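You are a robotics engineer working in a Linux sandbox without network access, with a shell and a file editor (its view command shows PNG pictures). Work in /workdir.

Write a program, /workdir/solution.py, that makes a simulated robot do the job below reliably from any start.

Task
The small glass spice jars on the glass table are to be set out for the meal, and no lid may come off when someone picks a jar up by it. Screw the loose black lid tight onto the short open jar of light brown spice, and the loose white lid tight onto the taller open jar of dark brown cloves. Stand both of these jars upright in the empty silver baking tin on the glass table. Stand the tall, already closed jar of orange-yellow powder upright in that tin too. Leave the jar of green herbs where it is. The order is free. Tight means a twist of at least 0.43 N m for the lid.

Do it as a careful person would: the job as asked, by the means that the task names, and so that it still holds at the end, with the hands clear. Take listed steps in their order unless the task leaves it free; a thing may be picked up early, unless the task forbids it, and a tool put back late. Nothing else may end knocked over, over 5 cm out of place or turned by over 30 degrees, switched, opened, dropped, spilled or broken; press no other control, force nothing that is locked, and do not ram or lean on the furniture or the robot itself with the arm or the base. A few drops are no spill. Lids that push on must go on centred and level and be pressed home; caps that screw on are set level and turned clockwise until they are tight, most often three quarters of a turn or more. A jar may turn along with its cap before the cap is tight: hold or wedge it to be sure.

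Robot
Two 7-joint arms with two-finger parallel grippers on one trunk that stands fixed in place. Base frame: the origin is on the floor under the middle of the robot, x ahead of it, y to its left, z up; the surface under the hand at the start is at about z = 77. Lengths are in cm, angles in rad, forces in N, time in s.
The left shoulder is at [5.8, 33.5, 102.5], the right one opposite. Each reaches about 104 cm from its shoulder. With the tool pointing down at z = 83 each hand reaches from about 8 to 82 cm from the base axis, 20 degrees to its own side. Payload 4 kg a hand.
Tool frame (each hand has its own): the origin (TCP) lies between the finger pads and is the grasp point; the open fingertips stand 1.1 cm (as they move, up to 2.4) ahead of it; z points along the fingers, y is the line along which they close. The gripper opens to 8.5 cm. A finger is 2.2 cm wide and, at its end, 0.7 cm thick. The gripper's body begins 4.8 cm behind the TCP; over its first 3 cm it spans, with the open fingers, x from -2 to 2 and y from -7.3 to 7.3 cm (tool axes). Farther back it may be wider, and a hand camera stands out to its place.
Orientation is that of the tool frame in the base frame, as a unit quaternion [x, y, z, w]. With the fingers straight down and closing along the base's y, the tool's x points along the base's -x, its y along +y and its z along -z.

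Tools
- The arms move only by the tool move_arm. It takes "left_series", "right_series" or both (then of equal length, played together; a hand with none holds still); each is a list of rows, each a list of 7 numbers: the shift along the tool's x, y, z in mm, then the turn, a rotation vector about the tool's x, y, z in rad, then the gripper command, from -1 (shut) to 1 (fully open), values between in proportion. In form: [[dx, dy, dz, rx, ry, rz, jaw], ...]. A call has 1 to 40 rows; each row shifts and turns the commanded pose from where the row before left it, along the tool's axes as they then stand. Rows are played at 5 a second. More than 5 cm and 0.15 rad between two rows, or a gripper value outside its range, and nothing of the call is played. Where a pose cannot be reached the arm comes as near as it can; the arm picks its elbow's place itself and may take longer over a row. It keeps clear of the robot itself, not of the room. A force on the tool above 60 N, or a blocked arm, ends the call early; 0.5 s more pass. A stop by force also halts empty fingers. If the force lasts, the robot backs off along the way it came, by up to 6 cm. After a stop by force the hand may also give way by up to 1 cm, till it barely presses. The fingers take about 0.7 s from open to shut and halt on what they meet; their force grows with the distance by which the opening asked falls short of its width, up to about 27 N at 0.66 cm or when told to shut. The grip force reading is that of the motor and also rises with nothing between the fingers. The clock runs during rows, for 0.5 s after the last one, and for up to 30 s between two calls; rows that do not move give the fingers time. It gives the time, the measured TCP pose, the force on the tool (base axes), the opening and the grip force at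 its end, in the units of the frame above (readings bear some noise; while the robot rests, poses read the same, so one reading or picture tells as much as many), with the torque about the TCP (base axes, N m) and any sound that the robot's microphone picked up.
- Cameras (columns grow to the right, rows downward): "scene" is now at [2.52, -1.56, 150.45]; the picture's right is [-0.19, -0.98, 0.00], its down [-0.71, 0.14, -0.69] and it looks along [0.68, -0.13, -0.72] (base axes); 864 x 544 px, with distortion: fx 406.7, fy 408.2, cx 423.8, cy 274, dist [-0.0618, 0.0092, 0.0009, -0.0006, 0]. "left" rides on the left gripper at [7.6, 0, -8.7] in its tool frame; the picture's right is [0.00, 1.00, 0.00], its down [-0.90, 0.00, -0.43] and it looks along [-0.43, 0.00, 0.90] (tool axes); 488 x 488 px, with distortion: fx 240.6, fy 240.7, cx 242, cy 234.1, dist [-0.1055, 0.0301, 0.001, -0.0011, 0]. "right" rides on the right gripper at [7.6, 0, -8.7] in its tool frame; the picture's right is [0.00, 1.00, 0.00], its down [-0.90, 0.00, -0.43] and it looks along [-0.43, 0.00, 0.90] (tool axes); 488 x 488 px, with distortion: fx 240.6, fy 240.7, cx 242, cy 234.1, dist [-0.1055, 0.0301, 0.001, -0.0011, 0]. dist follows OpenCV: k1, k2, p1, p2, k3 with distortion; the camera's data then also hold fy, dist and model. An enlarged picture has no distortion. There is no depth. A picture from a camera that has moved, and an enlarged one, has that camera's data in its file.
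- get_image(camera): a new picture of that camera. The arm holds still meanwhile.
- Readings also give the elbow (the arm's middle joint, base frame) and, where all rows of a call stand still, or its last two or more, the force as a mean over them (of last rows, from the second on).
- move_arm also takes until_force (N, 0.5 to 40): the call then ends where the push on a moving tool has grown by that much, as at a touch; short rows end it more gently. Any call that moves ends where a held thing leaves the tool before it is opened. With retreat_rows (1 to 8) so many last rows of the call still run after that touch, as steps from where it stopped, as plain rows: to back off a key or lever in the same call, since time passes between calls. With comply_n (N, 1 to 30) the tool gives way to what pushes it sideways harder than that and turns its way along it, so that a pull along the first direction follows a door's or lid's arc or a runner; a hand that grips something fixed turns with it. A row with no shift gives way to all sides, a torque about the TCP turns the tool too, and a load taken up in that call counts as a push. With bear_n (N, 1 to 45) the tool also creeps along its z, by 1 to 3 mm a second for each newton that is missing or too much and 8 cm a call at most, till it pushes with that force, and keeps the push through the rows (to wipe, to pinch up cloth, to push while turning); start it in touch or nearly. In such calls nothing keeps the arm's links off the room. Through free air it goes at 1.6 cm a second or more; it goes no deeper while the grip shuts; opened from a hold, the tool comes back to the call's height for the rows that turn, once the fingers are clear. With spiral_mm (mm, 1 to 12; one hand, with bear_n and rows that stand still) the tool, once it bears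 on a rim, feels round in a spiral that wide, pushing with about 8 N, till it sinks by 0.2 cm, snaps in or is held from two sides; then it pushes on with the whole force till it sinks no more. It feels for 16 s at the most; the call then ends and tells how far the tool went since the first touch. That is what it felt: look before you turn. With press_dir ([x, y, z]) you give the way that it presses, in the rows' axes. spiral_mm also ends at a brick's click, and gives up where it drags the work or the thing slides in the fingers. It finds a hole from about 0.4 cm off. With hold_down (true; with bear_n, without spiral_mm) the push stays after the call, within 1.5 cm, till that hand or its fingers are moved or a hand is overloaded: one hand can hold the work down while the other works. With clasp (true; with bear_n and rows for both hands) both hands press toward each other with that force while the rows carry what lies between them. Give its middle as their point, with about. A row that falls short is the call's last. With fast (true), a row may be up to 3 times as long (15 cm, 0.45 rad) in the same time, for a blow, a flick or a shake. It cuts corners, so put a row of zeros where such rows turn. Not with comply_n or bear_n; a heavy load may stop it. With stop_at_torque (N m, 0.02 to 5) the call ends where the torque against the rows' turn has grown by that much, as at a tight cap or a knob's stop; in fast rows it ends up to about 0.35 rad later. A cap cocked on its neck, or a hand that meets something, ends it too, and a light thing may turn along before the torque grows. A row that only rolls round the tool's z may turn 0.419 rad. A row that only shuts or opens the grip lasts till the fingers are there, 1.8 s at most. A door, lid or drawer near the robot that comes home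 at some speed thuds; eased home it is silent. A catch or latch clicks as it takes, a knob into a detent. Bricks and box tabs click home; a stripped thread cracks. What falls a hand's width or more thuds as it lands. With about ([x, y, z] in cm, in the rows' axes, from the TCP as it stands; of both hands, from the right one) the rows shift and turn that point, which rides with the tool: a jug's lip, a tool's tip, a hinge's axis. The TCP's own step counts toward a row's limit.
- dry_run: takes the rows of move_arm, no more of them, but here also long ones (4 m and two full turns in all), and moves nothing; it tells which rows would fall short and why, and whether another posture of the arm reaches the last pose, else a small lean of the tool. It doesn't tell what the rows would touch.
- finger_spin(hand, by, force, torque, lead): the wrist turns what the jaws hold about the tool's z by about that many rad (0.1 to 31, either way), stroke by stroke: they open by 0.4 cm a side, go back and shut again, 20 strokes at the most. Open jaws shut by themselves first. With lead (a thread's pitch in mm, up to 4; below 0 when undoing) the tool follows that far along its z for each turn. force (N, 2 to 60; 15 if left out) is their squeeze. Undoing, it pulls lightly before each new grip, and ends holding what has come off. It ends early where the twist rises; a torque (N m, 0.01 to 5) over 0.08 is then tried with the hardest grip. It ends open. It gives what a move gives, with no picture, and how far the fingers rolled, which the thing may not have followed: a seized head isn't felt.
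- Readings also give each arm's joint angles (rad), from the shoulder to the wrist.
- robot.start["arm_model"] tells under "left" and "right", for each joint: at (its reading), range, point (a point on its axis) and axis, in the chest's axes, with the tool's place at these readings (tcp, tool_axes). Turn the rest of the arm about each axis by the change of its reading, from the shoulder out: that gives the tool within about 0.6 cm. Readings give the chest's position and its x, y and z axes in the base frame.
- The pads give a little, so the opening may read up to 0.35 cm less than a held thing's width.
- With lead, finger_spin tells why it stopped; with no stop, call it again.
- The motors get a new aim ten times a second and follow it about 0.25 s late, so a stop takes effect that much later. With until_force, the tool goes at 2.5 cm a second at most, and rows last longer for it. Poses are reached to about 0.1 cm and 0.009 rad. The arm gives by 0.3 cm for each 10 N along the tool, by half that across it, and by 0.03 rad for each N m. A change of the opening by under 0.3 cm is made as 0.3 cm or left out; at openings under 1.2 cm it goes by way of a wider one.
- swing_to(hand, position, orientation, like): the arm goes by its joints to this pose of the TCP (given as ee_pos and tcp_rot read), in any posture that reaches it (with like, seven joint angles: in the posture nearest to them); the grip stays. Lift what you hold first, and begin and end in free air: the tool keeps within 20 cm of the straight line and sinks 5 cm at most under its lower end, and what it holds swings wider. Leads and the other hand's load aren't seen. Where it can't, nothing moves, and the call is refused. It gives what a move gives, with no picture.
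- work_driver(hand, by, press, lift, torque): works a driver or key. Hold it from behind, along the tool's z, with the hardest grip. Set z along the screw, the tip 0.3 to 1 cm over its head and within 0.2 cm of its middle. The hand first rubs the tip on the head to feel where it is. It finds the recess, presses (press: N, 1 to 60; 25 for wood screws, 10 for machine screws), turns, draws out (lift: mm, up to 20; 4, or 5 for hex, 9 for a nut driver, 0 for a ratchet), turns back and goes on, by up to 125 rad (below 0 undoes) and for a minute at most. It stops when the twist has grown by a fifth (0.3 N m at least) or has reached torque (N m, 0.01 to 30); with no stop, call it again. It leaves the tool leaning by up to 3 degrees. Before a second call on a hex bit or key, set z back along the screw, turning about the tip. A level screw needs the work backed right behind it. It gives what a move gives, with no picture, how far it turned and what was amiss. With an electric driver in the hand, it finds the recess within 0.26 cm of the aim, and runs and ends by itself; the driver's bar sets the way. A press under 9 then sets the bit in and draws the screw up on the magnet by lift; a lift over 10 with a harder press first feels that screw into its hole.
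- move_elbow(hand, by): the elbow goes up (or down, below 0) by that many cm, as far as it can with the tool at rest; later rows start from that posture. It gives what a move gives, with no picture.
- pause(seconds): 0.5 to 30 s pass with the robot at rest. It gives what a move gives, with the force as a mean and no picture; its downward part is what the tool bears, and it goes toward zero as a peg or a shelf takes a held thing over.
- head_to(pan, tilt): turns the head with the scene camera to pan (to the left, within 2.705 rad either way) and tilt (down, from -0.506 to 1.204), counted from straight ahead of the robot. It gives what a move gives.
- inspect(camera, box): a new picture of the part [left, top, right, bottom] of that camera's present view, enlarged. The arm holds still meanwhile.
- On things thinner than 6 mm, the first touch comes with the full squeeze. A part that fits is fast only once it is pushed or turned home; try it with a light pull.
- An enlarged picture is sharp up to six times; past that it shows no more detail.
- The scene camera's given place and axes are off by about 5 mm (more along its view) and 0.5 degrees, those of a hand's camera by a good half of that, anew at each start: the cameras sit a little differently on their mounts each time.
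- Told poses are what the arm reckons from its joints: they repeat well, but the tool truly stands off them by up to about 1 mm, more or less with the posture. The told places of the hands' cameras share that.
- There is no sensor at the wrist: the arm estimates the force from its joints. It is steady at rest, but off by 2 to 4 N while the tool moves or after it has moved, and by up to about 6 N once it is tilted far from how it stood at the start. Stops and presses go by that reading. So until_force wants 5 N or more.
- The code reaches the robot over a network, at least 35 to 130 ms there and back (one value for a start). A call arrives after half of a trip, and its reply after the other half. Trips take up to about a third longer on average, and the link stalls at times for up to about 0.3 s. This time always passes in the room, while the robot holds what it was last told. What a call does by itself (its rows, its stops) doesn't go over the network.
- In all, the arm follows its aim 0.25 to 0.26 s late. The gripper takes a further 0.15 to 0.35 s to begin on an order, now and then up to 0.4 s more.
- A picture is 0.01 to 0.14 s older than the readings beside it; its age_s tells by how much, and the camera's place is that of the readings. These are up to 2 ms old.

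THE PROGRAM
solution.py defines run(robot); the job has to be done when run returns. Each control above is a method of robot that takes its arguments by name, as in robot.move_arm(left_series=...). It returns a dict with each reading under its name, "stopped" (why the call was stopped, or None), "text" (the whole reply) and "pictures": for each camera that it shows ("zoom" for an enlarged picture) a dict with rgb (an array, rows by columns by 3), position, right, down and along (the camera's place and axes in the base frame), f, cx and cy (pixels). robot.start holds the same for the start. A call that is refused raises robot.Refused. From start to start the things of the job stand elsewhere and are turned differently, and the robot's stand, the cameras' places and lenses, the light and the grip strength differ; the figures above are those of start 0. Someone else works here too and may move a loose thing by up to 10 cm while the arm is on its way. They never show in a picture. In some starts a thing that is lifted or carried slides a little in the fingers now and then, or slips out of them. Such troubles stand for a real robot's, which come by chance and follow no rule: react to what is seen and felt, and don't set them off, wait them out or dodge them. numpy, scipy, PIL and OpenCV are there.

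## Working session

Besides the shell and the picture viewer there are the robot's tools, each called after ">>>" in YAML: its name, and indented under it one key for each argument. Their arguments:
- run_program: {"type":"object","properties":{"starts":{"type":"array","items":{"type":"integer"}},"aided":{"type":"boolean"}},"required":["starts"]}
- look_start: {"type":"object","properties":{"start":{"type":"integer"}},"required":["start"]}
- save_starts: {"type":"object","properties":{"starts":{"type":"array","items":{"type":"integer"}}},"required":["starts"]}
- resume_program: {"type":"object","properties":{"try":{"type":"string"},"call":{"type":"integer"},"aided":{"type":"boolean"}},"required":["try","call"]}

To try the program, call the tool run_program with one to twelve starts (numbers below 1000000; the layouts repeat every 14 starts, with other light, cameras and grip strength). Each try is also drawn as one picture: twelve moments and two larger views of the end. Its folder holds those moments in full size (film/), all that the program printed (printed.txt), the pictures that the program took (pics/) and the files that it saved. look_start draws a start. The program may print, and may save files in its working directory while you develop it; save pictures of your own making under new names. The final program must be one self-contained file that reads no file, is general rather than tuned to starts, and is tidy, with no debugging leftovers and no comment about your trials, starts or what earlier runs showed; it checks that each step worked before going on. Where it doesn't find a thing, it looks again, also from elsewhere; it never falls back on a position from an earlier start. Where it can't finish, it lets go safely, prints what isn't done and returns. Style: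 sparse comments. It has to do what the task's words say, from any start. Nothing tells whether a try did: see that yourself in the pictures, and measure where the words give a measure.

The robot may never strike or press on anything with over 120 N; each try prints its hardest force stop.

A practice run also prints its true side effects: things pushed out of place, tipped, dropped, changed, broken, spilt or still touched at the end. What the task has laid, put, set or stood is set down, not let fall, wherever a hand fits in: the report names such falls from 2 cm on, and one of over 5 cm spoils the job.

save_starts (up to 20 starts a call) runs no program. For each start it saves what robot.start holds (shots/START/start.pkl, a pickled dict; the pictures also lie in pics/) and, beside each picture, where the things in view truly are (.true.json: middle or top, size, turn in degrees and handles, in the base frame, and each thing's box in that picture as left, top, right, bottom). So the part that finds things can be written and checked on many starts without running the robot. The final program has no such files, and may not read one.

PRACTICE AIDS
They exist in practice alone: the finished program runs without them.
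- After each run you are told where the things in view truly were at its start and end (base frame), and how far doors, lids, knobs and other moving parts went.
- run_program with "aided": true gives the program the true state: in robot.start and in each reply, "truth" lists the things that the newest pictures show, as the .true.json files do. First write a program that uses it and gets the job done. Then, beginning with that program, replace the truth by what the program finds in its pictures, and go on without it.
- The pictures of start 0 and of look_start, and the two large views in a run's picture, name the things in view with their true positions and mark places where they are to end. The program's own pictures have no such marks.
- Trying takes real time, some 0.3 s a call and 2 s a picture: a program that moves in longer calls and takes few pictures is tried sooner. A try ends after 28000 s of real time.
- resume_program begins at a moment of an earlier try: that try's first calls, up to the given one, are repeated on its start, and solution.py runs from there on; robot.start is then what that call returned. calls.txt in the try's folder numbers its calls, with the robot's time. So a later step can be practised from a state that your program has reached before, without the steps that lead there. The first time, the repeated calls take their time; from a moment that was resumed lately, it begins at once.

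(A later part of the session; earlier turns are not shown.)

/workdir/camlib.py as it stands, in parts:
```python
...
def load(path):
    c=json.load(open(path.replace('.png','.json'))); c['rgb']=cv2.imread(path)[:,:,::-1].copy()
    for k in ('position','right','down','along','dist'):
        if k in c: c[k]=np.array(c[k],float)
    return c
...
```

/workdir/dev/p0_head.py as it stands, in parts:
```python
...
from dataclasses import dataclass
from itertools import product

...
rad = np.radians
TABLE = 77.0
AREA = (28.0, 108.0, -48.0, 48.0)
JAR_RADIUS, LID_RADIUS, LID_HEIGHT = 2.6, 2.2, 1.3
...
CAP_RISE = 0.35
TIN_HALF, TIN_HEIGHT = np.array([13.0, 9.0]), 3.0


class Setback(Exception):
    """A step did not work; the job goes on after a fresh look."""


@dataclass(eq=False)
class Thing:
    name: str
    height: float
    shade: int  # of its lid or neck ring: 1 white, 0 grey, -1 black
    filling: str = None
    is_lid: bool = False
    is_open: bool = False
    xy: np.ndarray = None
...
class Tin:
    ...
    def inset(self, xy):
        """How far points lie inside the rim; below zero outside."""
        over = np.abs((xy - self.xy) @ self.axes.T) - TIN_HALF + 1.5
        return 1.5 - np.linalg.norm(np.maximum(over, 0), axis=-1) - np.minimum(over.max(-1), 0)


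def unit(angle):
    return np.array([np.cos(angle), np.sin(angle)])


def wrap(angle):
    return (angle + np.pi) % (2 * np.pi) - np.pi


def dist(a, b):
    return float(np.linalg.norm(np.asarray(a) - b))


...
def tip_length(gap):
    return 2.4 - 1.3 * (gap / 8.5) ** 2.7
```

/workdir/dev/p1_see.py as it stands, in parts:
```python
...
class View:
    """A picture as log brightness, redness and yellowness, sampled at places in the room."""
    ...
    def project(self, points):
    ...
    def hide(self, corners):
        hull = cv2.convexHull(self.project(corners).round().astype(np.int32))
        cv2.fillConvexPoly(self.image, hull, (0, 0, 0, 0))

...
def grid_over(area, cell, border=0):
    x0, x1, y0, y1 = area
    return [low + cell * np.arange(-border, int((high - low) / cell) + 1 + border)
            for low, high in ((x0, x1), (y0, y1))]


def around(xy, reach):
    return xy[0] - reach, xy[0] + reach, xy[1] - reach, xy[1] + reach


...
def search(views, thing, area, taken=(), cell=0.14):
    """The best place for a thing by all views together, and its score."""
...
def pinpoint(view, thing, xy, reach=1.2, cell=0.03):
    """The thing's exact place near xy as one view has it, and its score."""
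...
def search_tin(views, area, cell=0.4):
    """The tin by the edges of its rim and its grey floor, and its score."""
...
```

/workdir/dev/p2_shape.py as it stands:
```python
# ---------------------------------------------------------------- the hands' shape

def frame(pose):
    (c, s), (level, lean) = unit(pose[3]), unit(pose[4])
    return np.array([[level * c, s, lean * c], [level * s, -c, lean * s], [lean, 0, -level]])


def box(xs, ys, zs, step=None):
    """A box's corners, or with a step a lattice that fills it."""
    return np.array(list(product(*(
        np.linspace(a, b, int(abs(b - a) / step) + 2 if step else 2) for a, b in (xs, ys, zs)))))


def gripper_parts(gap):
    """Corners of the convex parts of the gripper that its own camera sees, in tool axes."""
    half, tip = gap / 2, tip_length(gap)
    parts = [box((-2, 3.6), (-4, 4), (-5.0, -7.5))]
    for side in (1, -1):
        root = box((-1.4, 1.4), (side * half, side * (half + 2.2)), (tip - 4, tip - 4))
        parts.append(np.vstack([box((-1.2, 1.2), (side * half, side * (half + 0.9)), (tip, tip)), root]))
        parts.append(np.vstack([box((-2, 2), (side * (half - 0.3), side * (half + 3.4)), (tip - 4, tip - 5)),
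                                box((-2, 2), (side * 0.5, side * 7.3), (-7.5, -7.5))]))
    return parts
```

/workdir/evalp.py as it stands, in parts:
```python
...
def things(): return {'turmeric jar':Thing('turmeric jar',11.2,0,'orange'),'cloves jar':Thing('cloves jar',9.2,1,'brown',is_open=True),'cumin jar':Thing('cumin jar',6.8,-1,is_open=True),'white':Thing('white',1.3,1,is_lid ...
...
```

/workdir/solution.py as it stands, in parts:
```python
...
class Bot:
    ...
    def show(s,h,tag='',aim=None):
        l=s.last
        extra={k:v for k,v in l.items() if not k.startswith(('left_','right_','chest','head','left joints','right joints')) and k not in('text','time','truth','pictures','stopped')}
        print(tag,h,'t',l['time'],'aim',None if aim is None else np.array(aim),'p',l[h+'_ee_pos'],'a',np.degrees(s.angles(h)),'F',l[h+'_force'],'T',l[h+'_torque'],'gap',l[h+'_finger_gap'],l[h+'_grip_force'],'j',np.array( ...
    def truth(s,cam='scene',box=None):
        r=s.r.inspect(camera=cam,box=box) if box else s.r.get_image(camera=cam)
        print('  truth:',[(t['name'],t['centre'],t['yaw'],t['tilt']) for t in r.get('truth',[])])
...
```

```bash
cd /workdir; cat >> dev/p2_shape.py <<'E'
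@lru_cache(None)
def hand_lattice(gap):
    """Points that fill the hand and wrist at this opening, in tool axes."""
    half, tip = gap / 2, tip_length(gap)
    parts = [box((-2, 2), (-4, 4), (-4.8, -8), 1.5), box((6.3, 9.6), (-1.6, 1.6), (-7.8, -11.5), 1.5),
             box((4, 8.5), (-4.7, 4.7), (-15, -18.5), 2.0)]
    for side in (1, -1):
        for back in np.arange(0, 4.5, 1.0):
            parts.append(box((-1.1, 1.1), (side * half, side * (half + 0.7 + 0.55 * back)),
                             (tip - back, tip - back), 1.2))
        parts.append(box((-2, 2), (side * half, side * (5 + 0.27 * gap)), (tip - 5, -8), 1.5))
    parts.append([[*unit(a) * (4.0 if z > -14 else 5.2), z]
                  for a in np.arange(0, 6.2, 0.39) for z in np.arange(-8, -37, -2.0)])
    return np.vstack(parts)


def hand_points(pose, gap):
    return hand_lattice(gap) @ frame(pose).T + pose[:3]


def raised(pose, by):
    return pose + [0, 0, by, 0, 0]


def hovering(pose):
    return raised(pose, max(HOVER - pose[2], 0))


def grasp_pose(thing, xy, heading, lean):
    if thing.is_lid:
        z = TABLE + 0.25 + tip_length(2 * LID_RADIUS) * np.cos(lean) + 1.1 * np.sin(lean)
    else:
        z = thing.top - 3.1
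    return np.array([*xy, z, heading, lean])


def holding_pose(xy, heading, back=0.0):
    """The side grip on a jar at xy, drawn back along the fingers by so much."""
    pose = np.array([*xy, TABLE + 2.9, heading, HOLD_LEAN])
    pose[:3] -= (0.8 + back) * frame(pose)[:, 2]
    return pose


def opening(thing):
    return 7.0 if thing.is_lid else 8.0


E
python3 - <<'E'
s=open('/workdir/dev/p0_head.py').read()
s=s.replace("from itertools","from functools import lru_cache\nfrom itertools")
s=s.replace("TIN_HALF, TIN_HEIGHT = np.array([13.0, 9.0]), 3.0\n","""TIN_HALF, TIN_HEIGHT = np.array([13.0, 9.0]), 3.0

HOVER = TABLE + 19.5
HOLD_LEAN, STANDOFF = rad(76), 7.0
STROKE = rad(80)
TIGHT, TIGHTEN_TO = 0.43, 0.8
SEEN = 0.55

PARKED = {"left": (42, 40, 108, rad(-60), 0), "right": (42, -42, 108, rad(60), 0)}
LOOKOUTS = [
    {"left": (57, 29, 110, rad(-90), rad(35)), "right": (58, -28, 110, rad(90), rad(32))},
    {"left": (66, 22, 106, rad(-55), rad(32)), "right": (66, -22, 106, rad(50), rad(32))},
    {"left": (44, 20, 106, rad(-65), rad(25)), "right": (46, -24, 106, rad(60), rad(25))},
]
""")
open('/workdir/dev/p0_head.py','w').write(s)
E
cat > dev/p3_hand.py <<'E'
# ---------------------------------------------------------------- moving

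class Link:
    """The robot with its newest readings."""

    def __init__(self, robot):
        self.robot = robot
        self.readings = dict(robot.start)

    def call(self, name, **arguments):
        try:
            reply = getattr(self.robot, name)(**arguments)
        except self.robot.Refused as refusal:
            raise Setback(f"{name} was refused: {refusal}") from None
        self.readings.update(reply)
        return reply


class Hand:
    """One arm; pose and axes are the commanded ones, from which rows count."""

    def __init__(self, link, side):
        self.link, self.side = link, side
        model = link.readings["arm_model"][side]
        self.shoulder = np.add(link.readings["chest position"], model["point"][1])
        self.roll_sign = -np.sign(np.dot(model["axis"][6], model["tool_axes"][2]))
        self.jaw = 2 * min(self.gap, 8.5) / 8.5 - 1
        self.load = None
        self.sync()

    def read(self, name):
        return np.array(self.link.readings[f"{self.side}_{name}"], float)

    @property
    def gap(self):
        return float(self.read("finger_gap"))

    def outward(self, xy):
        return np.arctan2(xy[1] - self.shoulder[1], xy[0] - self.shoulder[0])

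    def measured(self):
        place, axes = self.read("ee_pos"), Rotation.from_quat(self.read("tcp_rot")).as_matrix()
        rough = self.outward(place) + self.roll_sign * self.read("joint angles")[6]
        heading = rough + wrap(np.arctan2(axes[0, 1], -axes[1, 1]) - rough)
        lean = np.arctan2(axes[:2, 2] @ unit(heading), -axes[2, 2])
        return np.array([*place, heading, lean]), axes

    def sync(self):
        self.pose, self.axes = self.measured()

    def reaches(self, pose):
        wrist = pose[:3] - 31.0 * frame(pose)[:, 2]
        swing = abs(pose[3] - self.outward(pose))
        return 30 < dist(wrist, self.shoulder) < 70.5 and swing < rad(100 if pose[4] else 155)

    def rows(self, goals, step=4.0, turn=0.13):
        """Eased rows through the goals, and the pose after each."""
        pose, axes, rows, poses = self.pose, self.axes, [], []
        for goal in goals:
            way = np.asarray(goal, float) - pose
            need = max(np.linalg.norm(way[:3]) / step, np.linalg.norm(way[3:]) / turn)
            shares = np.ones(1) if need < 0.5 else np.r_[0.4, np.ones(int(need + 0.2)), 0.4]
            for share in shares / shares.sum():
                after = frame(pose + share * way)
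                rows.append([*(10 * share * way[:3] @ axes),
                             *Rotation.from_matrix(axes.T @ after).as_rotvec(), self.jaw])
                pose, axes = pose + share * way, after
                poses.append(pose)
        return np.array(rows).tolist(), poses

    def play(self, rows, **options):
        stopped = self.link.call("move_arm", **{f"{self.side}_series": rows}, **options)["stopped"]
        if stopped:
            self.sync()
        return stopped or ""

    def follow(self, goals, step=4.0, turn=0.13, **options):
        """Goes through the goals; gives the reason if the arm stopped on the way."""
        rows, poses = self.rows(goals, step, turn)
        for i in range(0, len(rows), 40):
            stopped = self.play(rows[i:i + 40], **options)
            if stopped:
                return stopped
            self.pose = poses[i:i + 40][-1]
            self.axes = frame(self.pose)
        return ""

    def move(self, *goals, **options):
        stopped = self.follow(goals, **options)
        self.check_load()
        if stopped or dist(self.read("ee_pos"), self.pose[:3]) > 1.2:
            self.sync()
            raise Setback(f"the {self.side} hand did not get there ({stopped or 'fell short'})")

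    def settle(self, goal):
        """In free air: trims the command until the measured place is the goal's."""
        for _ in range(3):
            miss = goal[:3] - self.read("ee_pos")
            if np.linalg.norm(miss) < 0.08:
                break
            self.follow([np.r_[self.pose[:3] + miss, goal[3:]]])
        self.pose = np.r_[goal[:3], self.pose[3:]]

    def touch(self, goal, force=6.0):
        """Goes slowly toward the goal; tells whether it met something."""
        stopped = self.follow([goal], step=0.3, until_force=force)
        self.check_load()
        return bool(stopped)

    def set_gap(self, gap):
        self.jaw = 2 * gap / 8.5 - 1
        self.play([[0.0] * 6 + [self.jaw]])

    def grip(self, thing, width):
        self.set_gap(0.0)
        if abs(self.gap - width + 0.05) > 0.3:
            raise Setback(f"the {self.side} hand has no proper grip on the {thing.name}")

    def check_load(self):
        if self.load and self.gap < 2 * self.load.radius - 1.3:
            lost, self.load = self.load, None
            raise Setback(f"the {lost.name} slipped from the {self.side} hand")

    def can_follow(self, goals):
        rows, _ = self.rows(goals, step=25.0, turn=0.8)
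        reply = self.link.call("dry_run", **{f"{self.side}_series": rows[:40]})
        return "fall short" not in reply["text"]

    def look(self):
        view = View(self.link.call("get_image", camera=self.side)["pictures"][self.side], 0.5)
        pose, axes = self.measured()
        for part in gripper_parts(self.gap):
            view.hide(part @ axes.T + pose[:3])
        return view


def move_together(goals):
    """Moves several hands at once, each to its goal."""
    plans = {hand: hand.rows([goal]) for hand, goal in goals.items()}
    count = max(len(rows) for rows, _ in plans.values())
    link = next(iter(goals)).link
    for i in range(0, count, 40):
        series = {f"{hand.side}_series": (rows + [[0.0] * 6 + [hand.jaw]] * count)[i:min(i + 40, count)]
                  for hand, (rows, _) in plans.items()}
        stopped = link.call("move_arm", **series)["stopped"]
        if stopped:
            break
    for hand in goals:
        hand.sync()
    if stopped:
        raise Setback(f"the arms were stopped ({stopped})")


E
cat > dev/p4_plan.py <<'E'
# ---------------------------------------------------------------- planning

class Layout:
    """Where things stand, and which grips and ways keep clear of them."""

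    def __init__(self, things):
        self.things, self.tin, self.known_top = things, None, None

    def mark_table(self):
        """The glass is hard to see, but it is there between all the things that stand on it."""
        corners = self.tin.xy + box((-1, 1), (-1, 1), (0, 0))[:, :2] * TIN_HALF @ self.tin.axes
        feet = [t.xy + 3.0 * unit(a) for t in self.things if t.xy is not None for a in range(6)]
        before = [] if self.known_top is None else [self.known_top.points]
        self.known_top = Delaunay(np.vstack([corners, feet, *before]))

    def on_table(self, xy):
        return self.known_top.find_simplex(xy) >= 0

    def in_tin(self, jar):
        return jar.xy is not None and self.tin.inset(jar.xy) > JAR_RADIUS - 0.4

    def clearance(self, points, skip=()):
        xy, z = points[:, :2], points[:, 2]
        gaps = [np.maximum(np.abs(self.tin.inset(xy)) - 0.3, z - TABLE - TIN_HEIGHT).min()]
        gaps += [np.maximum(np.hypot(*(xy - t.xy).T) - t.radius, z - t.top).min()
                 for t in self.things if t.xy is not None and t not in skip]
        return min(gaps)

    def room(self, xy, skip=()):
        """The distance from xy to the nearest other thing, the tin counted as solid."""
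        return min([-self.tin.inset(xy)] + [dist(xy, t.xy) - t.radius for t in self.things
                                            if t.xy is not None and t not in skip])

    def free_places(self, thing):
        places = [np.array(p) for p in product(*grid_over(AREA, 2.0))]
        return [p for p, ok in zip(places, self.on_table(np.array(places)))
                if ok and self.room(p, [thing]) > thing.radius + 3.0]

    def slots(self, jar):
        """Places in the tin with their costs; its ends come first, so that three jars fit."""
        others = [t.xy for t in self.things if t is not jar and t.xy is not None]
        slots = []
        for u, v in product(np.linspace(-8, 8, 9), (-4.0, -2.0, 0.0, 2.0, 4.0)):
            xy = self.tin.xy + np.array([u, v]) @ self.tin.axes
            gap = min([dist(xy, other) for other in others], default=99)
            if gap > 6.8:
                slots.append((xy, 0.15 * (8 - abs(u)) + 0.3 * max(9 - gap, 0) + 0.03 * abs(v)))
        return slots

    def grips(self, hand, thing, xy, lean):
        """The best pose with this lean at which the hand can take or leave the thing at xy."""
        best = (np.inf, None)
        for swing in rad(sorted(range(-135, 136, 15), key=abs)):
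            pose = grasp_pose(thing, xy, hand.outward(xy) + swing, lean)
            if 0.3 * abs(swing) > best[0]:
                break
            if hand.reaches(pose) and hand.reaches(hovering(pose)):
                clear = self.clearance(hand_points(pose, opening(thing)), [thing])
                cost = 0.3 * abs(swing) + max(2.0 - clear, 0)
                if clear > 0.5 and cost < best[0]:
                    best = (cost, pose)
        return best

    def transfers(self, hands, thing, goals):
        """Ways to take the thing to one of the goals as (hand, take, leave), the best first."""
        found = []
        for hand, lean in product(hands, rad([0, 10, 20, 30, 40])):
            cost, take = self.grips(hand, thing, thing.xy, lean)
            if take is None or (thing.is_lid and lean > rad(31)):
                continue
            ends = self.endings(hand, thing, lean, goals)
            found += [(cost + extra + 1.5 * lean, hand, take, leave) for extra, leave in ends[:2]]
        return [plan[1:] for plan in sorted(found, key=lambda plan: plan[0])]

    def endings(self, hand, thing, lean, goals):
        ends = []
        for xy, extra in sorted(goals, key=lambda goal: goal[1]):
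            if ends and extra > min(end[0] for end in ends):
                break
            cost, leave = self.grips(hand, thing, xy, lean)
            if leave is not None:
                ends.append((cost + extra, leave))
        return sorted(ends, key=lambda end: end[0])

    def route(self, hand, thing, start, goal):
        """Waypoints from a grip at table height to above the goal, low and round what's in the way."""
        rim = np.array([thing.radius * unit(a) for a in np.arange(0, 6.2, 0.39)])
        width = round(2 * thing.radius, 1)

        def passable(a, b, lift):
            for share in np.linspace(0, 1, int(dist(a[:2], b[:2]) / 1.5 + abs(a[3] - b[3]) * 5) + 2):
                pose = a + share * (b - a)
                foot = np.c_[rim + pose[:2], np.full(len(rim), TABLE + lift)]
                margin = 0.5 if min(dist(pose[:2], p[:2]) for p in (start, goal)) < 2 else 0.85
                if self.clearance(np.vstack([hand_points(pose, width), foot]), [thing]) < margin:
                    return False
            return True

        way = goal - start
        aside = np.r_[unit(np.arctan2(way[1], way[0]) + np.pi / 2), 0, 0, 0]
        bends = [(0.5, 0)] + list(product((0.5, 0.2, 0.8, 0.0, 1.0), (3, -3, 6, -6, 9, -9, 13, -13)))
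        for lift in (2.2, 4.2, 8.2, 10.5, 12.5):
            a, b = raised(start, lift), raised(goal, lift)
            for share, out in sorted(bends, key=lambda bend: abs(bend[1])):
                via = a + share * way + out * aside
                if out and not (self.on_table(via[:2]) and hand.reaches(via)):
                    continue
                if passable(a, via, lift) and passable(via, b, lift):
                    return [a, via, b] if out else [a, b]
        return [hovering(start), hovering(goal)]

    def hold_cost(self, holder, turner, jar, lid, xy):
        """The best heading from which to hold the jar at xy while the other hand turns its lid."""
        best = (np.inf, None)
        for heading in rad(range(40, 95, 6)):
            hold, ready = holding_pose(xy, heading), holding_pose(xy, heading, STANDOFF)
            top = np.array([*xy, jar.top + 2.0, heading, 0.0])
            strokes = [top + [0, 0, 0, k * STROKE / 2, 0] for k in (-1, 0, 1)]
            if not (all(holder.reaches(p) for p in (hold, ready, hovering(ready)))
                    and all(turner.reaches(hovering(p)) for p in strokes)):
                continue
            clear = self.clearance(np.vstack(
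                [hand_points(p, 8.5) for p in (hold, ready)] + [hand_points(p, 6.0) for p in strokes]),
                [jar, lid])
            cost = abs(heading - rad(66)) + 0.7 * max(2.5 - clear, 0)
            if clear > 1.0 and cost < best[0]:
                best = (cost, heading)
        return best


E
cat > dev/p5_job.py <<'E'
# ---------------------------------------------------------------- the job

class Job:
    def __init__(self, robot):
        self.link = Link(robot)
        self.turner, self.holder = self.hands = Hand(self.link, "left"), Hand(self.link, "right")
        cloves = Thing("jar of cloves", 9.2, 1, "brown", is_open=True)
        cumin = Thing("jar of light brown spice", 6.8, -1, is_open=True)
        turmeric = Thing("jar of orange-yellow powder", 11.2, 0, "orange")
        self.herbs = Thing("jar of herbs", 8.2, 0, "green")
        self.jars = [turmeric, cloves, cumin]
        self.lids = {cloves: Thing("white lid", LID_HEIGHT, 1, is_lid=True),
                     cumin: Thing("black lid", LID_HEIGHT, -1, is_lid=True)}
        self.loose = [cloves, cumin]
        self.layout = Layout([*self.lids.values(), cloves, cumin, turmeric, self.herbs])

    # ---- looking

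    def overview(self):
        x0, x1, y0, y1 = AREA
        self.link.call("head_to", pan=0.0, tilt=0.87)
        whole = View(self.link.call("get_image", camera="scene")["pictures"]["scene"], 1.8)
        corners = whole.project(box((x0 + 4, x1 - 10), (y0 + 16, y1 - 16), (TABLE, TABLE + 6)))
        low = np.maximum(corners.min(0), 0)
        high = np.minimum(corners.max(0), whole.image.shape[1::-1])
        zoom = self.link.call("inspect", camera="scene", box=[int(v) for v in (*low, *high)])
        return View(zoom["pictures"]["zoom"], 1.8)

    def survey(self):
        """Finds everything anew, from further lookouts as long as something is missing."""
        layout, views = self.layout, []
        for lookout in LOOKOUTS:
            for hand in self.hands:
                hand.move(hovering(hand.pose))
            move_together({hand: lookout[hand.side] for hand in self.hands})
            views += [hand.look() for hand in self.hands]
            if len(views) == 2:
                views.append(self.overview())
            tin, score = search_tin(views, AREA)
            layout.tin = tin if score > 0.3 else None
            taken = []
            for thing in layout.things:
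                xy, score = search(views, thing, AREA, taken)
                thing.xy = xy if score > SEEN else None
                if thing.xy is not None:
                    taken.append(xy)
            if layout.tin and all(t.xy is not None for t in layout.things if t is not self.herbs):
                break
        if not layout.tin:
            raise Setback("the baking tin was not found")
        layout.mark_table()

    def spot(self, hand, thing):
        """Where the hand's camera has the thing, which must still be about where it was."""
        view = hand.look()
        xy, score = search([view], thing, around(thing.xy, 3.0))
        if score < SEEN or dist(xy, thing.xy) > 2.0:
            raise Setback(f"the {thing.name} is not where it was")
        return pinpoint(view, thing, xy)[0]

    def centre_on(self, hand, thing, heading):
        """Looks from two opposite sides, which cancels the camera's error; ends at heading."""
        away = heading - np.pi * np.sign(heading - hand.outward(thing.xy) or 1)
        places = []
        for side in (away, heading):
            self.travel(hand, np.array([*thing.xy, HOVER, side, 0.0]))
            places.append(self.spot(hand, thing))
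        thing.xy = np.mean(places, axis=0)

    # ---- taking and leaving

    def other(self, hand):
        return self.holder if hand is self.turner else self.turner

    def park(self, hand):
        if dist(hand.pose[:3], PARKED[hand.side][:3]) > 1.0:
            hand.move(hovering(hand.pose), PARKED[hand.side])

    def travel(self, hand, pose):
        self.park(self.other(hand))
        hand.move(hovering(hand.pose), hovering(pose))

    def take(self, hand, thing, pose):
        hand.set_gap(opening(thing))
        hand.move(raised(pose, 1.0), step=0.5, until_force=9.0)
        if thing.is_lid:
            hand.settle(raised(pose, 1.0))
        hand.move(pose, step=0.5)
        hand.grip(thing, 2 * thing.radius)
        hand.load = thing

    def leave(self, hand, pose):
        thing = hand.load
        if not hand.touch(raised(pose, -1.5)):
            raise Setback(f"nothing bears the {thing.name}")
        hand.load, thing.xy = None, pose[:2]
        hand.set_gap(opening(thing))
        hand.move(raised(hand.pose, 2.0), hovering(pose), step=3.0)
        thing.xy = self.spot(hand, thing)

    def transfer(self, thing, goals):
        """Takes the thing and carries it to above one of the goals."""
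        for hand, take, leave in self.layout.transfers(self.hands, thing, goals)[:6]:
            self.park(self.other(hand))
            if hand.can_follow([hovering(hand.pose), hovering(take), take, raised(leave, 4), leave]):
                break
        else:
            return None, None
        self.travel(hand, take)
        take[:2] = thing.xy = self.spot(hand, thing)
        self.take(hand, thing, take)
        hand.move(*self.layout.route(hand, thing, take, leave), step=2.0, turn=0.1)
        return hand, leave

    def relocate(self, thing, goals):
        hand, leave = self.transfer(thing, goals)
        if hand is None:
            raise Setback(f"neither hand can move the {thing.name}")
        self.leave(hand, leave)

    def stow(self, jar):
        layout = self.layout
        hand, leave = self.transfer(jar, layout.slots(jar))
        if hand is None:
            middle = np.array([52.0, 0.0])
            self.relocate(jar, [(p, 0.1 * dist(p, middle)) for p in layout.free_places(jar)])
            return
        self.leave(hand, leave)

    # ---- screwing

    def find_station(self, jar, lid):
        """Brings jar and lid to where both hands can work; gives the holding heading."""
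        layout, turner = self.layout, self.turner

        def hold_cost(xy):
            return layout.hold_cost(self.holder, turner, jar, lid, xy)

        if hold_cost(jar.xy)[1] is None or layout.in_tin(jar):
            places = [p for p in layout.free_places(jar) if 40 < dist(p, turner.shoulder[:2]) < 65]
            goals = [(p, hold_cost(p)[0] + 0.04 * dist(p, jar.xy) + 0.3 * max(9 - layout.room(p, [jar]), 0))
                     for p in places]
            self.relocate(jar, [goal for goal in goals if np.isfinite(goal[1])])
        if jar.is_open and layout.grips(turner, lid, lid.xy, 0.0)[1] is None:
            self.relocate(lid, [(p, 0.03 * dist(p, lid.xy) + 0.3 * max(9 - layout.room(p, [lid]), 0))
                                for p in layout.free_places(lid) if dist(p, turner.shoulder[:2]) < 63])
        heading = hold_cost(jar.xy)[1]
        if heading is None:
            raise Setback(f"there is no room to hold the {jar.name}")
        return heading

    def fetch_lid(self, jar, lid, heading):
        """Takes the lid by its middle and brings it beside the jar's mouth."""
        hand = self.turner
        take = self.layout.grips(hand, lid, lid.xy, 0.0)[1]
        if take is None:
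            raise Setback(f"the {lid.name} is out of reach")
        self.centre_on(hand, lid, take[3])
        take[:2] = lid.xy
        self.take(hand, lid, take)
        wait = np.array([*jar.xy + 6.0 * unit(heading), take[2] + jar.height + 1.5, heading, 0.0])
        foot = [*wait[:2], wait[2] - take[2] + TABLE]
        if self.layout.clearance(np.vstack([hand_points(wait, 4.4), foot]), [jar, lid]) < 3.0:
            wait = hovering(wait)
        over = max(t.height for t in self.layout.things
                   if t.xy is not None and (t is jar or dist(t.xy, jar.xy) < dist(lid.xy, jar.xy) + 14))
        level = max(take[2] + over + 1.5, wait[2])
        hand.move(raised(take, level - take[2]), raised(wait, level - wait[2]), wait, step=2.5, turn=0.1)
        return take[2] - TABLE

    def hold(self, jar, heading):
        hand, ready = self.holder, holding_pose(jar.xy, heading, STANDOFF)
        hand.set_gap(8.5)
        hand.move(np.r_[hand.pose[:3], heading, 0.0], raised(ready, 12.0) - [*6 * unit(heading), 0, 0, 0] * np.ones(5))
        hand.move(raised(ready, 8.0))
        self.spot(hand, jar)
        hand.move(ready, step=1.5)
        hand.move(holding_pose(jar.xy, heading, 1.0), step=0.5, until_force=9.0)
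        hand.settle(holding_pose(jar.xy, heading, 1.0))
        hand.move(holding_pose(jar.xy, heading), step=0.5)
        hand.grip(jar, 2 * JAR_RADIUS)

    def seat(self, jar, lid, heading, reach):
        """Sets the lid on the neck; reach is how far its lower edge is below the grasp point."""
        hand = self.turner
        above = np.array([*jar.xy, jar.top + reach + 0.6, heading + STROKE / 2, 0.0])
        hand.move(np.r_[above[:2], hand.pose[2], above[3:]], above, step=1.5)
        hand.settle(above)
        for _ in range(2):
            hand.play([[0.0] * 6 + [hand.jaw]] * 10, bear_n=10.0, spiral_mm=6.0)
            hand.check_load()
            hand.sync()
            if hand.pose[2] < jar.top + reach - 0.35:
                break
            hand.move(above, step=0.5)
        else:
            raise Setback(f"the {lid.name} did not go onto the neck")
        hand.load, jar.is_open, jar.height = None, False, jar.height + CAP_RISE
        self.layout.things.remove(lid)
        if dist(hand.pose[:2], jar.xy) < 0.35:
            jar.xy = hand.pose[:2]

    def twist(self):
        """The torque between the hands about the jar's axis, as each of them feels it."""
        return np.array([self.turner.read("torque")[2], -self.holder.read("torque")[2]])

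    def regrip(self, jar, heading):
        hand = self.turner
        goal = np.array([*jar.xy, jar.top + 1.25, heading, 0.0])
        hand.set_gap(5.8)
        hand.move(goal, step=1.0)
        hand.settle(goal)
        hand.grip(jar, 2 * LID_RADIUS)

    def tighten(self, jar, heading):
        hand, turned = self.turner, 0.0
        clockwise = np.array([0, 0, 0, -1.0, 0])
        for stroke in range(12):
            if stroke or dist(hand.pose[:2], jar.xy) > 0.2 or hand.gap > 5:
                self.regrip(jar, heading + STROKE / 2)
            before = hand.pose[3]
            stopped = hand.follow([hand.pose + STROKE * clockwise], bear_n=7.0, stop_at_torque=0.45)
            turned += before - hand.measured()[0][3]
            if stopped:
                break
        else:
            raise Setback(f"the lid of the {jar.name} does not come tight")
        self.regrip(jar, heading + STROKE / 2)
        self.link.call("pause", seconds=0.5)
        rest = self.twist()
        for _ in range(14):
            hand.follow([hand.pose + rad(3) * clockwise])
            felt = self.twist() - rest
            if felt.mean() > TIGHTEN_TO:
                break
        if felt.min() < TIGHT + 0.05:
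            raise Setback(f"the lid of the {jar.name} took only {felt.mean():.2f} N m")
        print(f"The lid of the {jar.name} is tightened to {felt.mean():.2f} N m.")

    def close(self, jar):
        lid = self.lids[jar]
        heading = self.find_station(jar, lid)
        self.centre_on(self.turner, jar, heading)
        if jar.is_open:
            reach = self.fetch_lid(jar, lid, heading)
        self.hold(jar, heading)
        if jar.is_open:
            self.seat(jar, lid, heading, reach)
        self.tighten(jar, heading)
        self.loose.remove(jar)
        self.let_go()

    # ---- the whole

    def let_go(self):
        """Sets down what is held, opens both hands and lifts them clear."""
        for hand in self.hands:
            if hand.load:
                self.put_aside(hand)
            if hand.jaw < 0:
                hand.set_gap(7.0 if hand.pose[4] < rad(60) else 8.5)
            if hand.pose[4] > rad(60):
                hand.follow([hand.pose - [*STANDOFF * frame(hand.pose)[:, 2], 0, 0]], step=1.5)
            hand.follow([hovering(hand.pose)], step=3.0)
        self.park(self.holder)

    def put_aside(self, hand):
        thing, here = hand.load, hand.pose
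        goals = [(p, 0.1 * dist(p, here[:2])) for p in self.layout.free_places(thing)]
        leave = self.layout.endings(hand, thing, here[4] * (here[4] > 0.05), goals)[0][1]
        hand.follow([hovering(here), hovering(leave), raised(leave, 2.0)], step=2.0)
        hand.follow([raised(leave, -1.5)], step=0.3, until_force=6.0)
        hand.load = None

    def to_do(self):
        steps = []
        for jar in self.jars:
            if jar in self.loose:
                steps.append((self.close, jar))
            if not self.layout.in_tin(jar):
                steps.append((self.stow, jar))
        return steps

    def next_step(self):
        for step, jar in self.to_do():
            if jar.xy is not None and not (jar.is_open and self.lids[jar].xy is None):
                return step, jar
        return None

    def work(self):
        fresh = False
        setbacks = 0
        self.survey()
        while setbacks < 3:
            try:
                if not self.next_step():
                    if fresh:
                        break
                    self.survey()
                    fresh = True
                    continue
                step, jar = self.next_step()
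                fresh = False
                step(jar)
            except Setback as setback:
                print(f"Looking again: {setback}.")
                setbacks += 1
                self.let_go()
                self.survey()
                fresh = True
        for step, jar in self.to_do():
            print(f"Not done: the {jar.name} is not {'closed tight' if step == self.close else 'in the tin'}.")


def run(robot):
    Job(robot).work()
E
cat > dev/dbg.py <<'E'


# ---- development logging
import os, time as _time, traceback as _tb
np.set_printoptions(precision=2, suppress=True, linewidth=200)
_log = open("log.txt", "w", buffering=1)
def LOG(*a): print(*a, file=_log)
_call = Link.call
_n = [0]
def _logged(self, name, **kw):
    r = _call(self, name, **kw); _n[0] += 1
    who = ">".join(f.name for f in _tb.extract_stack()[:-1] if f.name not in ("run", "work", "<module>", "_run_code", "_run_module_as_main", "play", "follow", "wrapped", "_run"))
    s = f"{_n[0]} {name} [{who}] "
    if name in ("move_arm", "pause"):
        for h in ("left", "right"):
            if f"{h}_series" in kw or name == "pause":
                R = Rotation.from_quat(r[h + "_tcp_rot"]).as_matrix()
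                s += f"t{r['time']} {h[0]} p{r[h+'_ee_pos']} az{np.degrees(np.arctan2(R[0,1],-R[1,1])):.1f} ln{np.degrees(np.arccos(-R[2,2])):.1f} F{r[h+'_force']} Tz{r['left_torque'][2]}/{r['right_torque'][2]} g{r[h+'_finger_gap']}/{r[h+'_grip_force']} "
        s += " ".join(f"{k}={v}" for k, v in kw.items() if not k.endswith("series"))
        for line in r["text"].split("\n"):
            if not line.startswith(("left_", "right_", "chest", "head pan", "time", "left joints", "right joints", "stops so far", "truth")):
                s += " || " + line.split("; the commanded")[0][:160]
    elif name == "dry_run":
        s += r["text"][:200]
    elif "truth" in r:
        s += " ".join(f"{t['name'][:5]}{t['centre']}{'/T%s' % t['tilt'] if t['tilt'] else ''}".replace(" ", "") for t in r["truth"])
    LOG(s)
    return r
Link.call = _logged
def _wrap(name):
    f = globals()[name]
    def wrapped(*a, **k):
        r = f(*a, **k); LOG("   ", name, getattr(a[1], "name", ""), r); return r
    globals()[name] = wrapped
for _name in ("search", "pinpoint", "search_tin"): _wrap(_name)
_init = Setback.__init__
def _sb(self, msg): LOG("!!!", msg); _init(self, msg)
Setback.__init__ = _sb
E
cat > build.sh <<'E'
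#!/bin/bash
cd /workdir; cat dev/p0_head.py dev/p1_see.py dev/p2_shape.py dev/p3_hand.py dev/p4_plan.py dev/p5_job.py > solution.py
if [ "$1" != final ]; then cat dev/dbg.py >> solution.py; fi
if [ -n "$2" ]; then cat $2 >> solution.py; fi
python3 -m py_compile solution.py
E
chmod +x build.sh; ./build.sh
```

```text
(no output)
```

>>> run_program:
  starts: [0]
  aided: true

```text
start 0: the program ran to its end; ended at 310 s after 163 calls; force stops 0; side effects: none; picture: runs/009_start0/film.png
truly, at the start (base frame, cm): cumin jar middle [67.0, -9.3, 80.4], turned 80.0 degrees; baking tin middle [74.2, 10.6, 78.5], turned 135.0 degrees; cloves jar middle [49.9, 9.8, 81.6], turned 165.0 degrees; turmeric jar middle [55.2, -6.7, 82.6], turned -144.0 degrees; lid middle [43.8, -1.4, 77.6], turned 135.0 degrees; lid middle [63.6, -21.2, 77.6], turned 135.0 degrees
truly, at the end (base frame, cm): cumin jar middle [60.0, -2.0, 80.4], turned 88.0 degrees; baking tin middle [74.2, 10.6, 78.5], turned 135.0 degrees; cloves jar middle [79.5, 5.2, 82.0], turned -180.0 degrees; turmeric jar middle [68.2, 16.1, 83.0], turned -120.0 degrees; lid middle [49.9, -10.0, 77.6], turned 151.0 degrees; lid middle [79.5, 5.2, 86.3], turned 33.0 degrees
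The lid of the jar of cloves is tightened to 0.83 N m.
solution.py:964: RuntimeWarning: invalid value encountered in arccos
  s += f"t{r['time']} {h[0]} p{r[h+'_ee_pos']} az{np.degrees(np.arctan2(R[0,1],-R[1,1])):.1f} ln{np.degrees(np.arccos(-R[2,2])):.1f} F{r[h+'_force']} Tz{r['left_torque'][2]}/{r['right_torque'][2]} g{r[h+'_finger_gap']}/{r[h+'_grip_force']} "
Looking again: the jar of light brown spice is not where it was.
Looking again: the jar of light brown spice is not where it was.
Looking again: the jar of light brown spice is not where it was.
Not done: the jar of light brown spice is not closed tight.
Not done: the jar of light brown spice is not in the tin.
```

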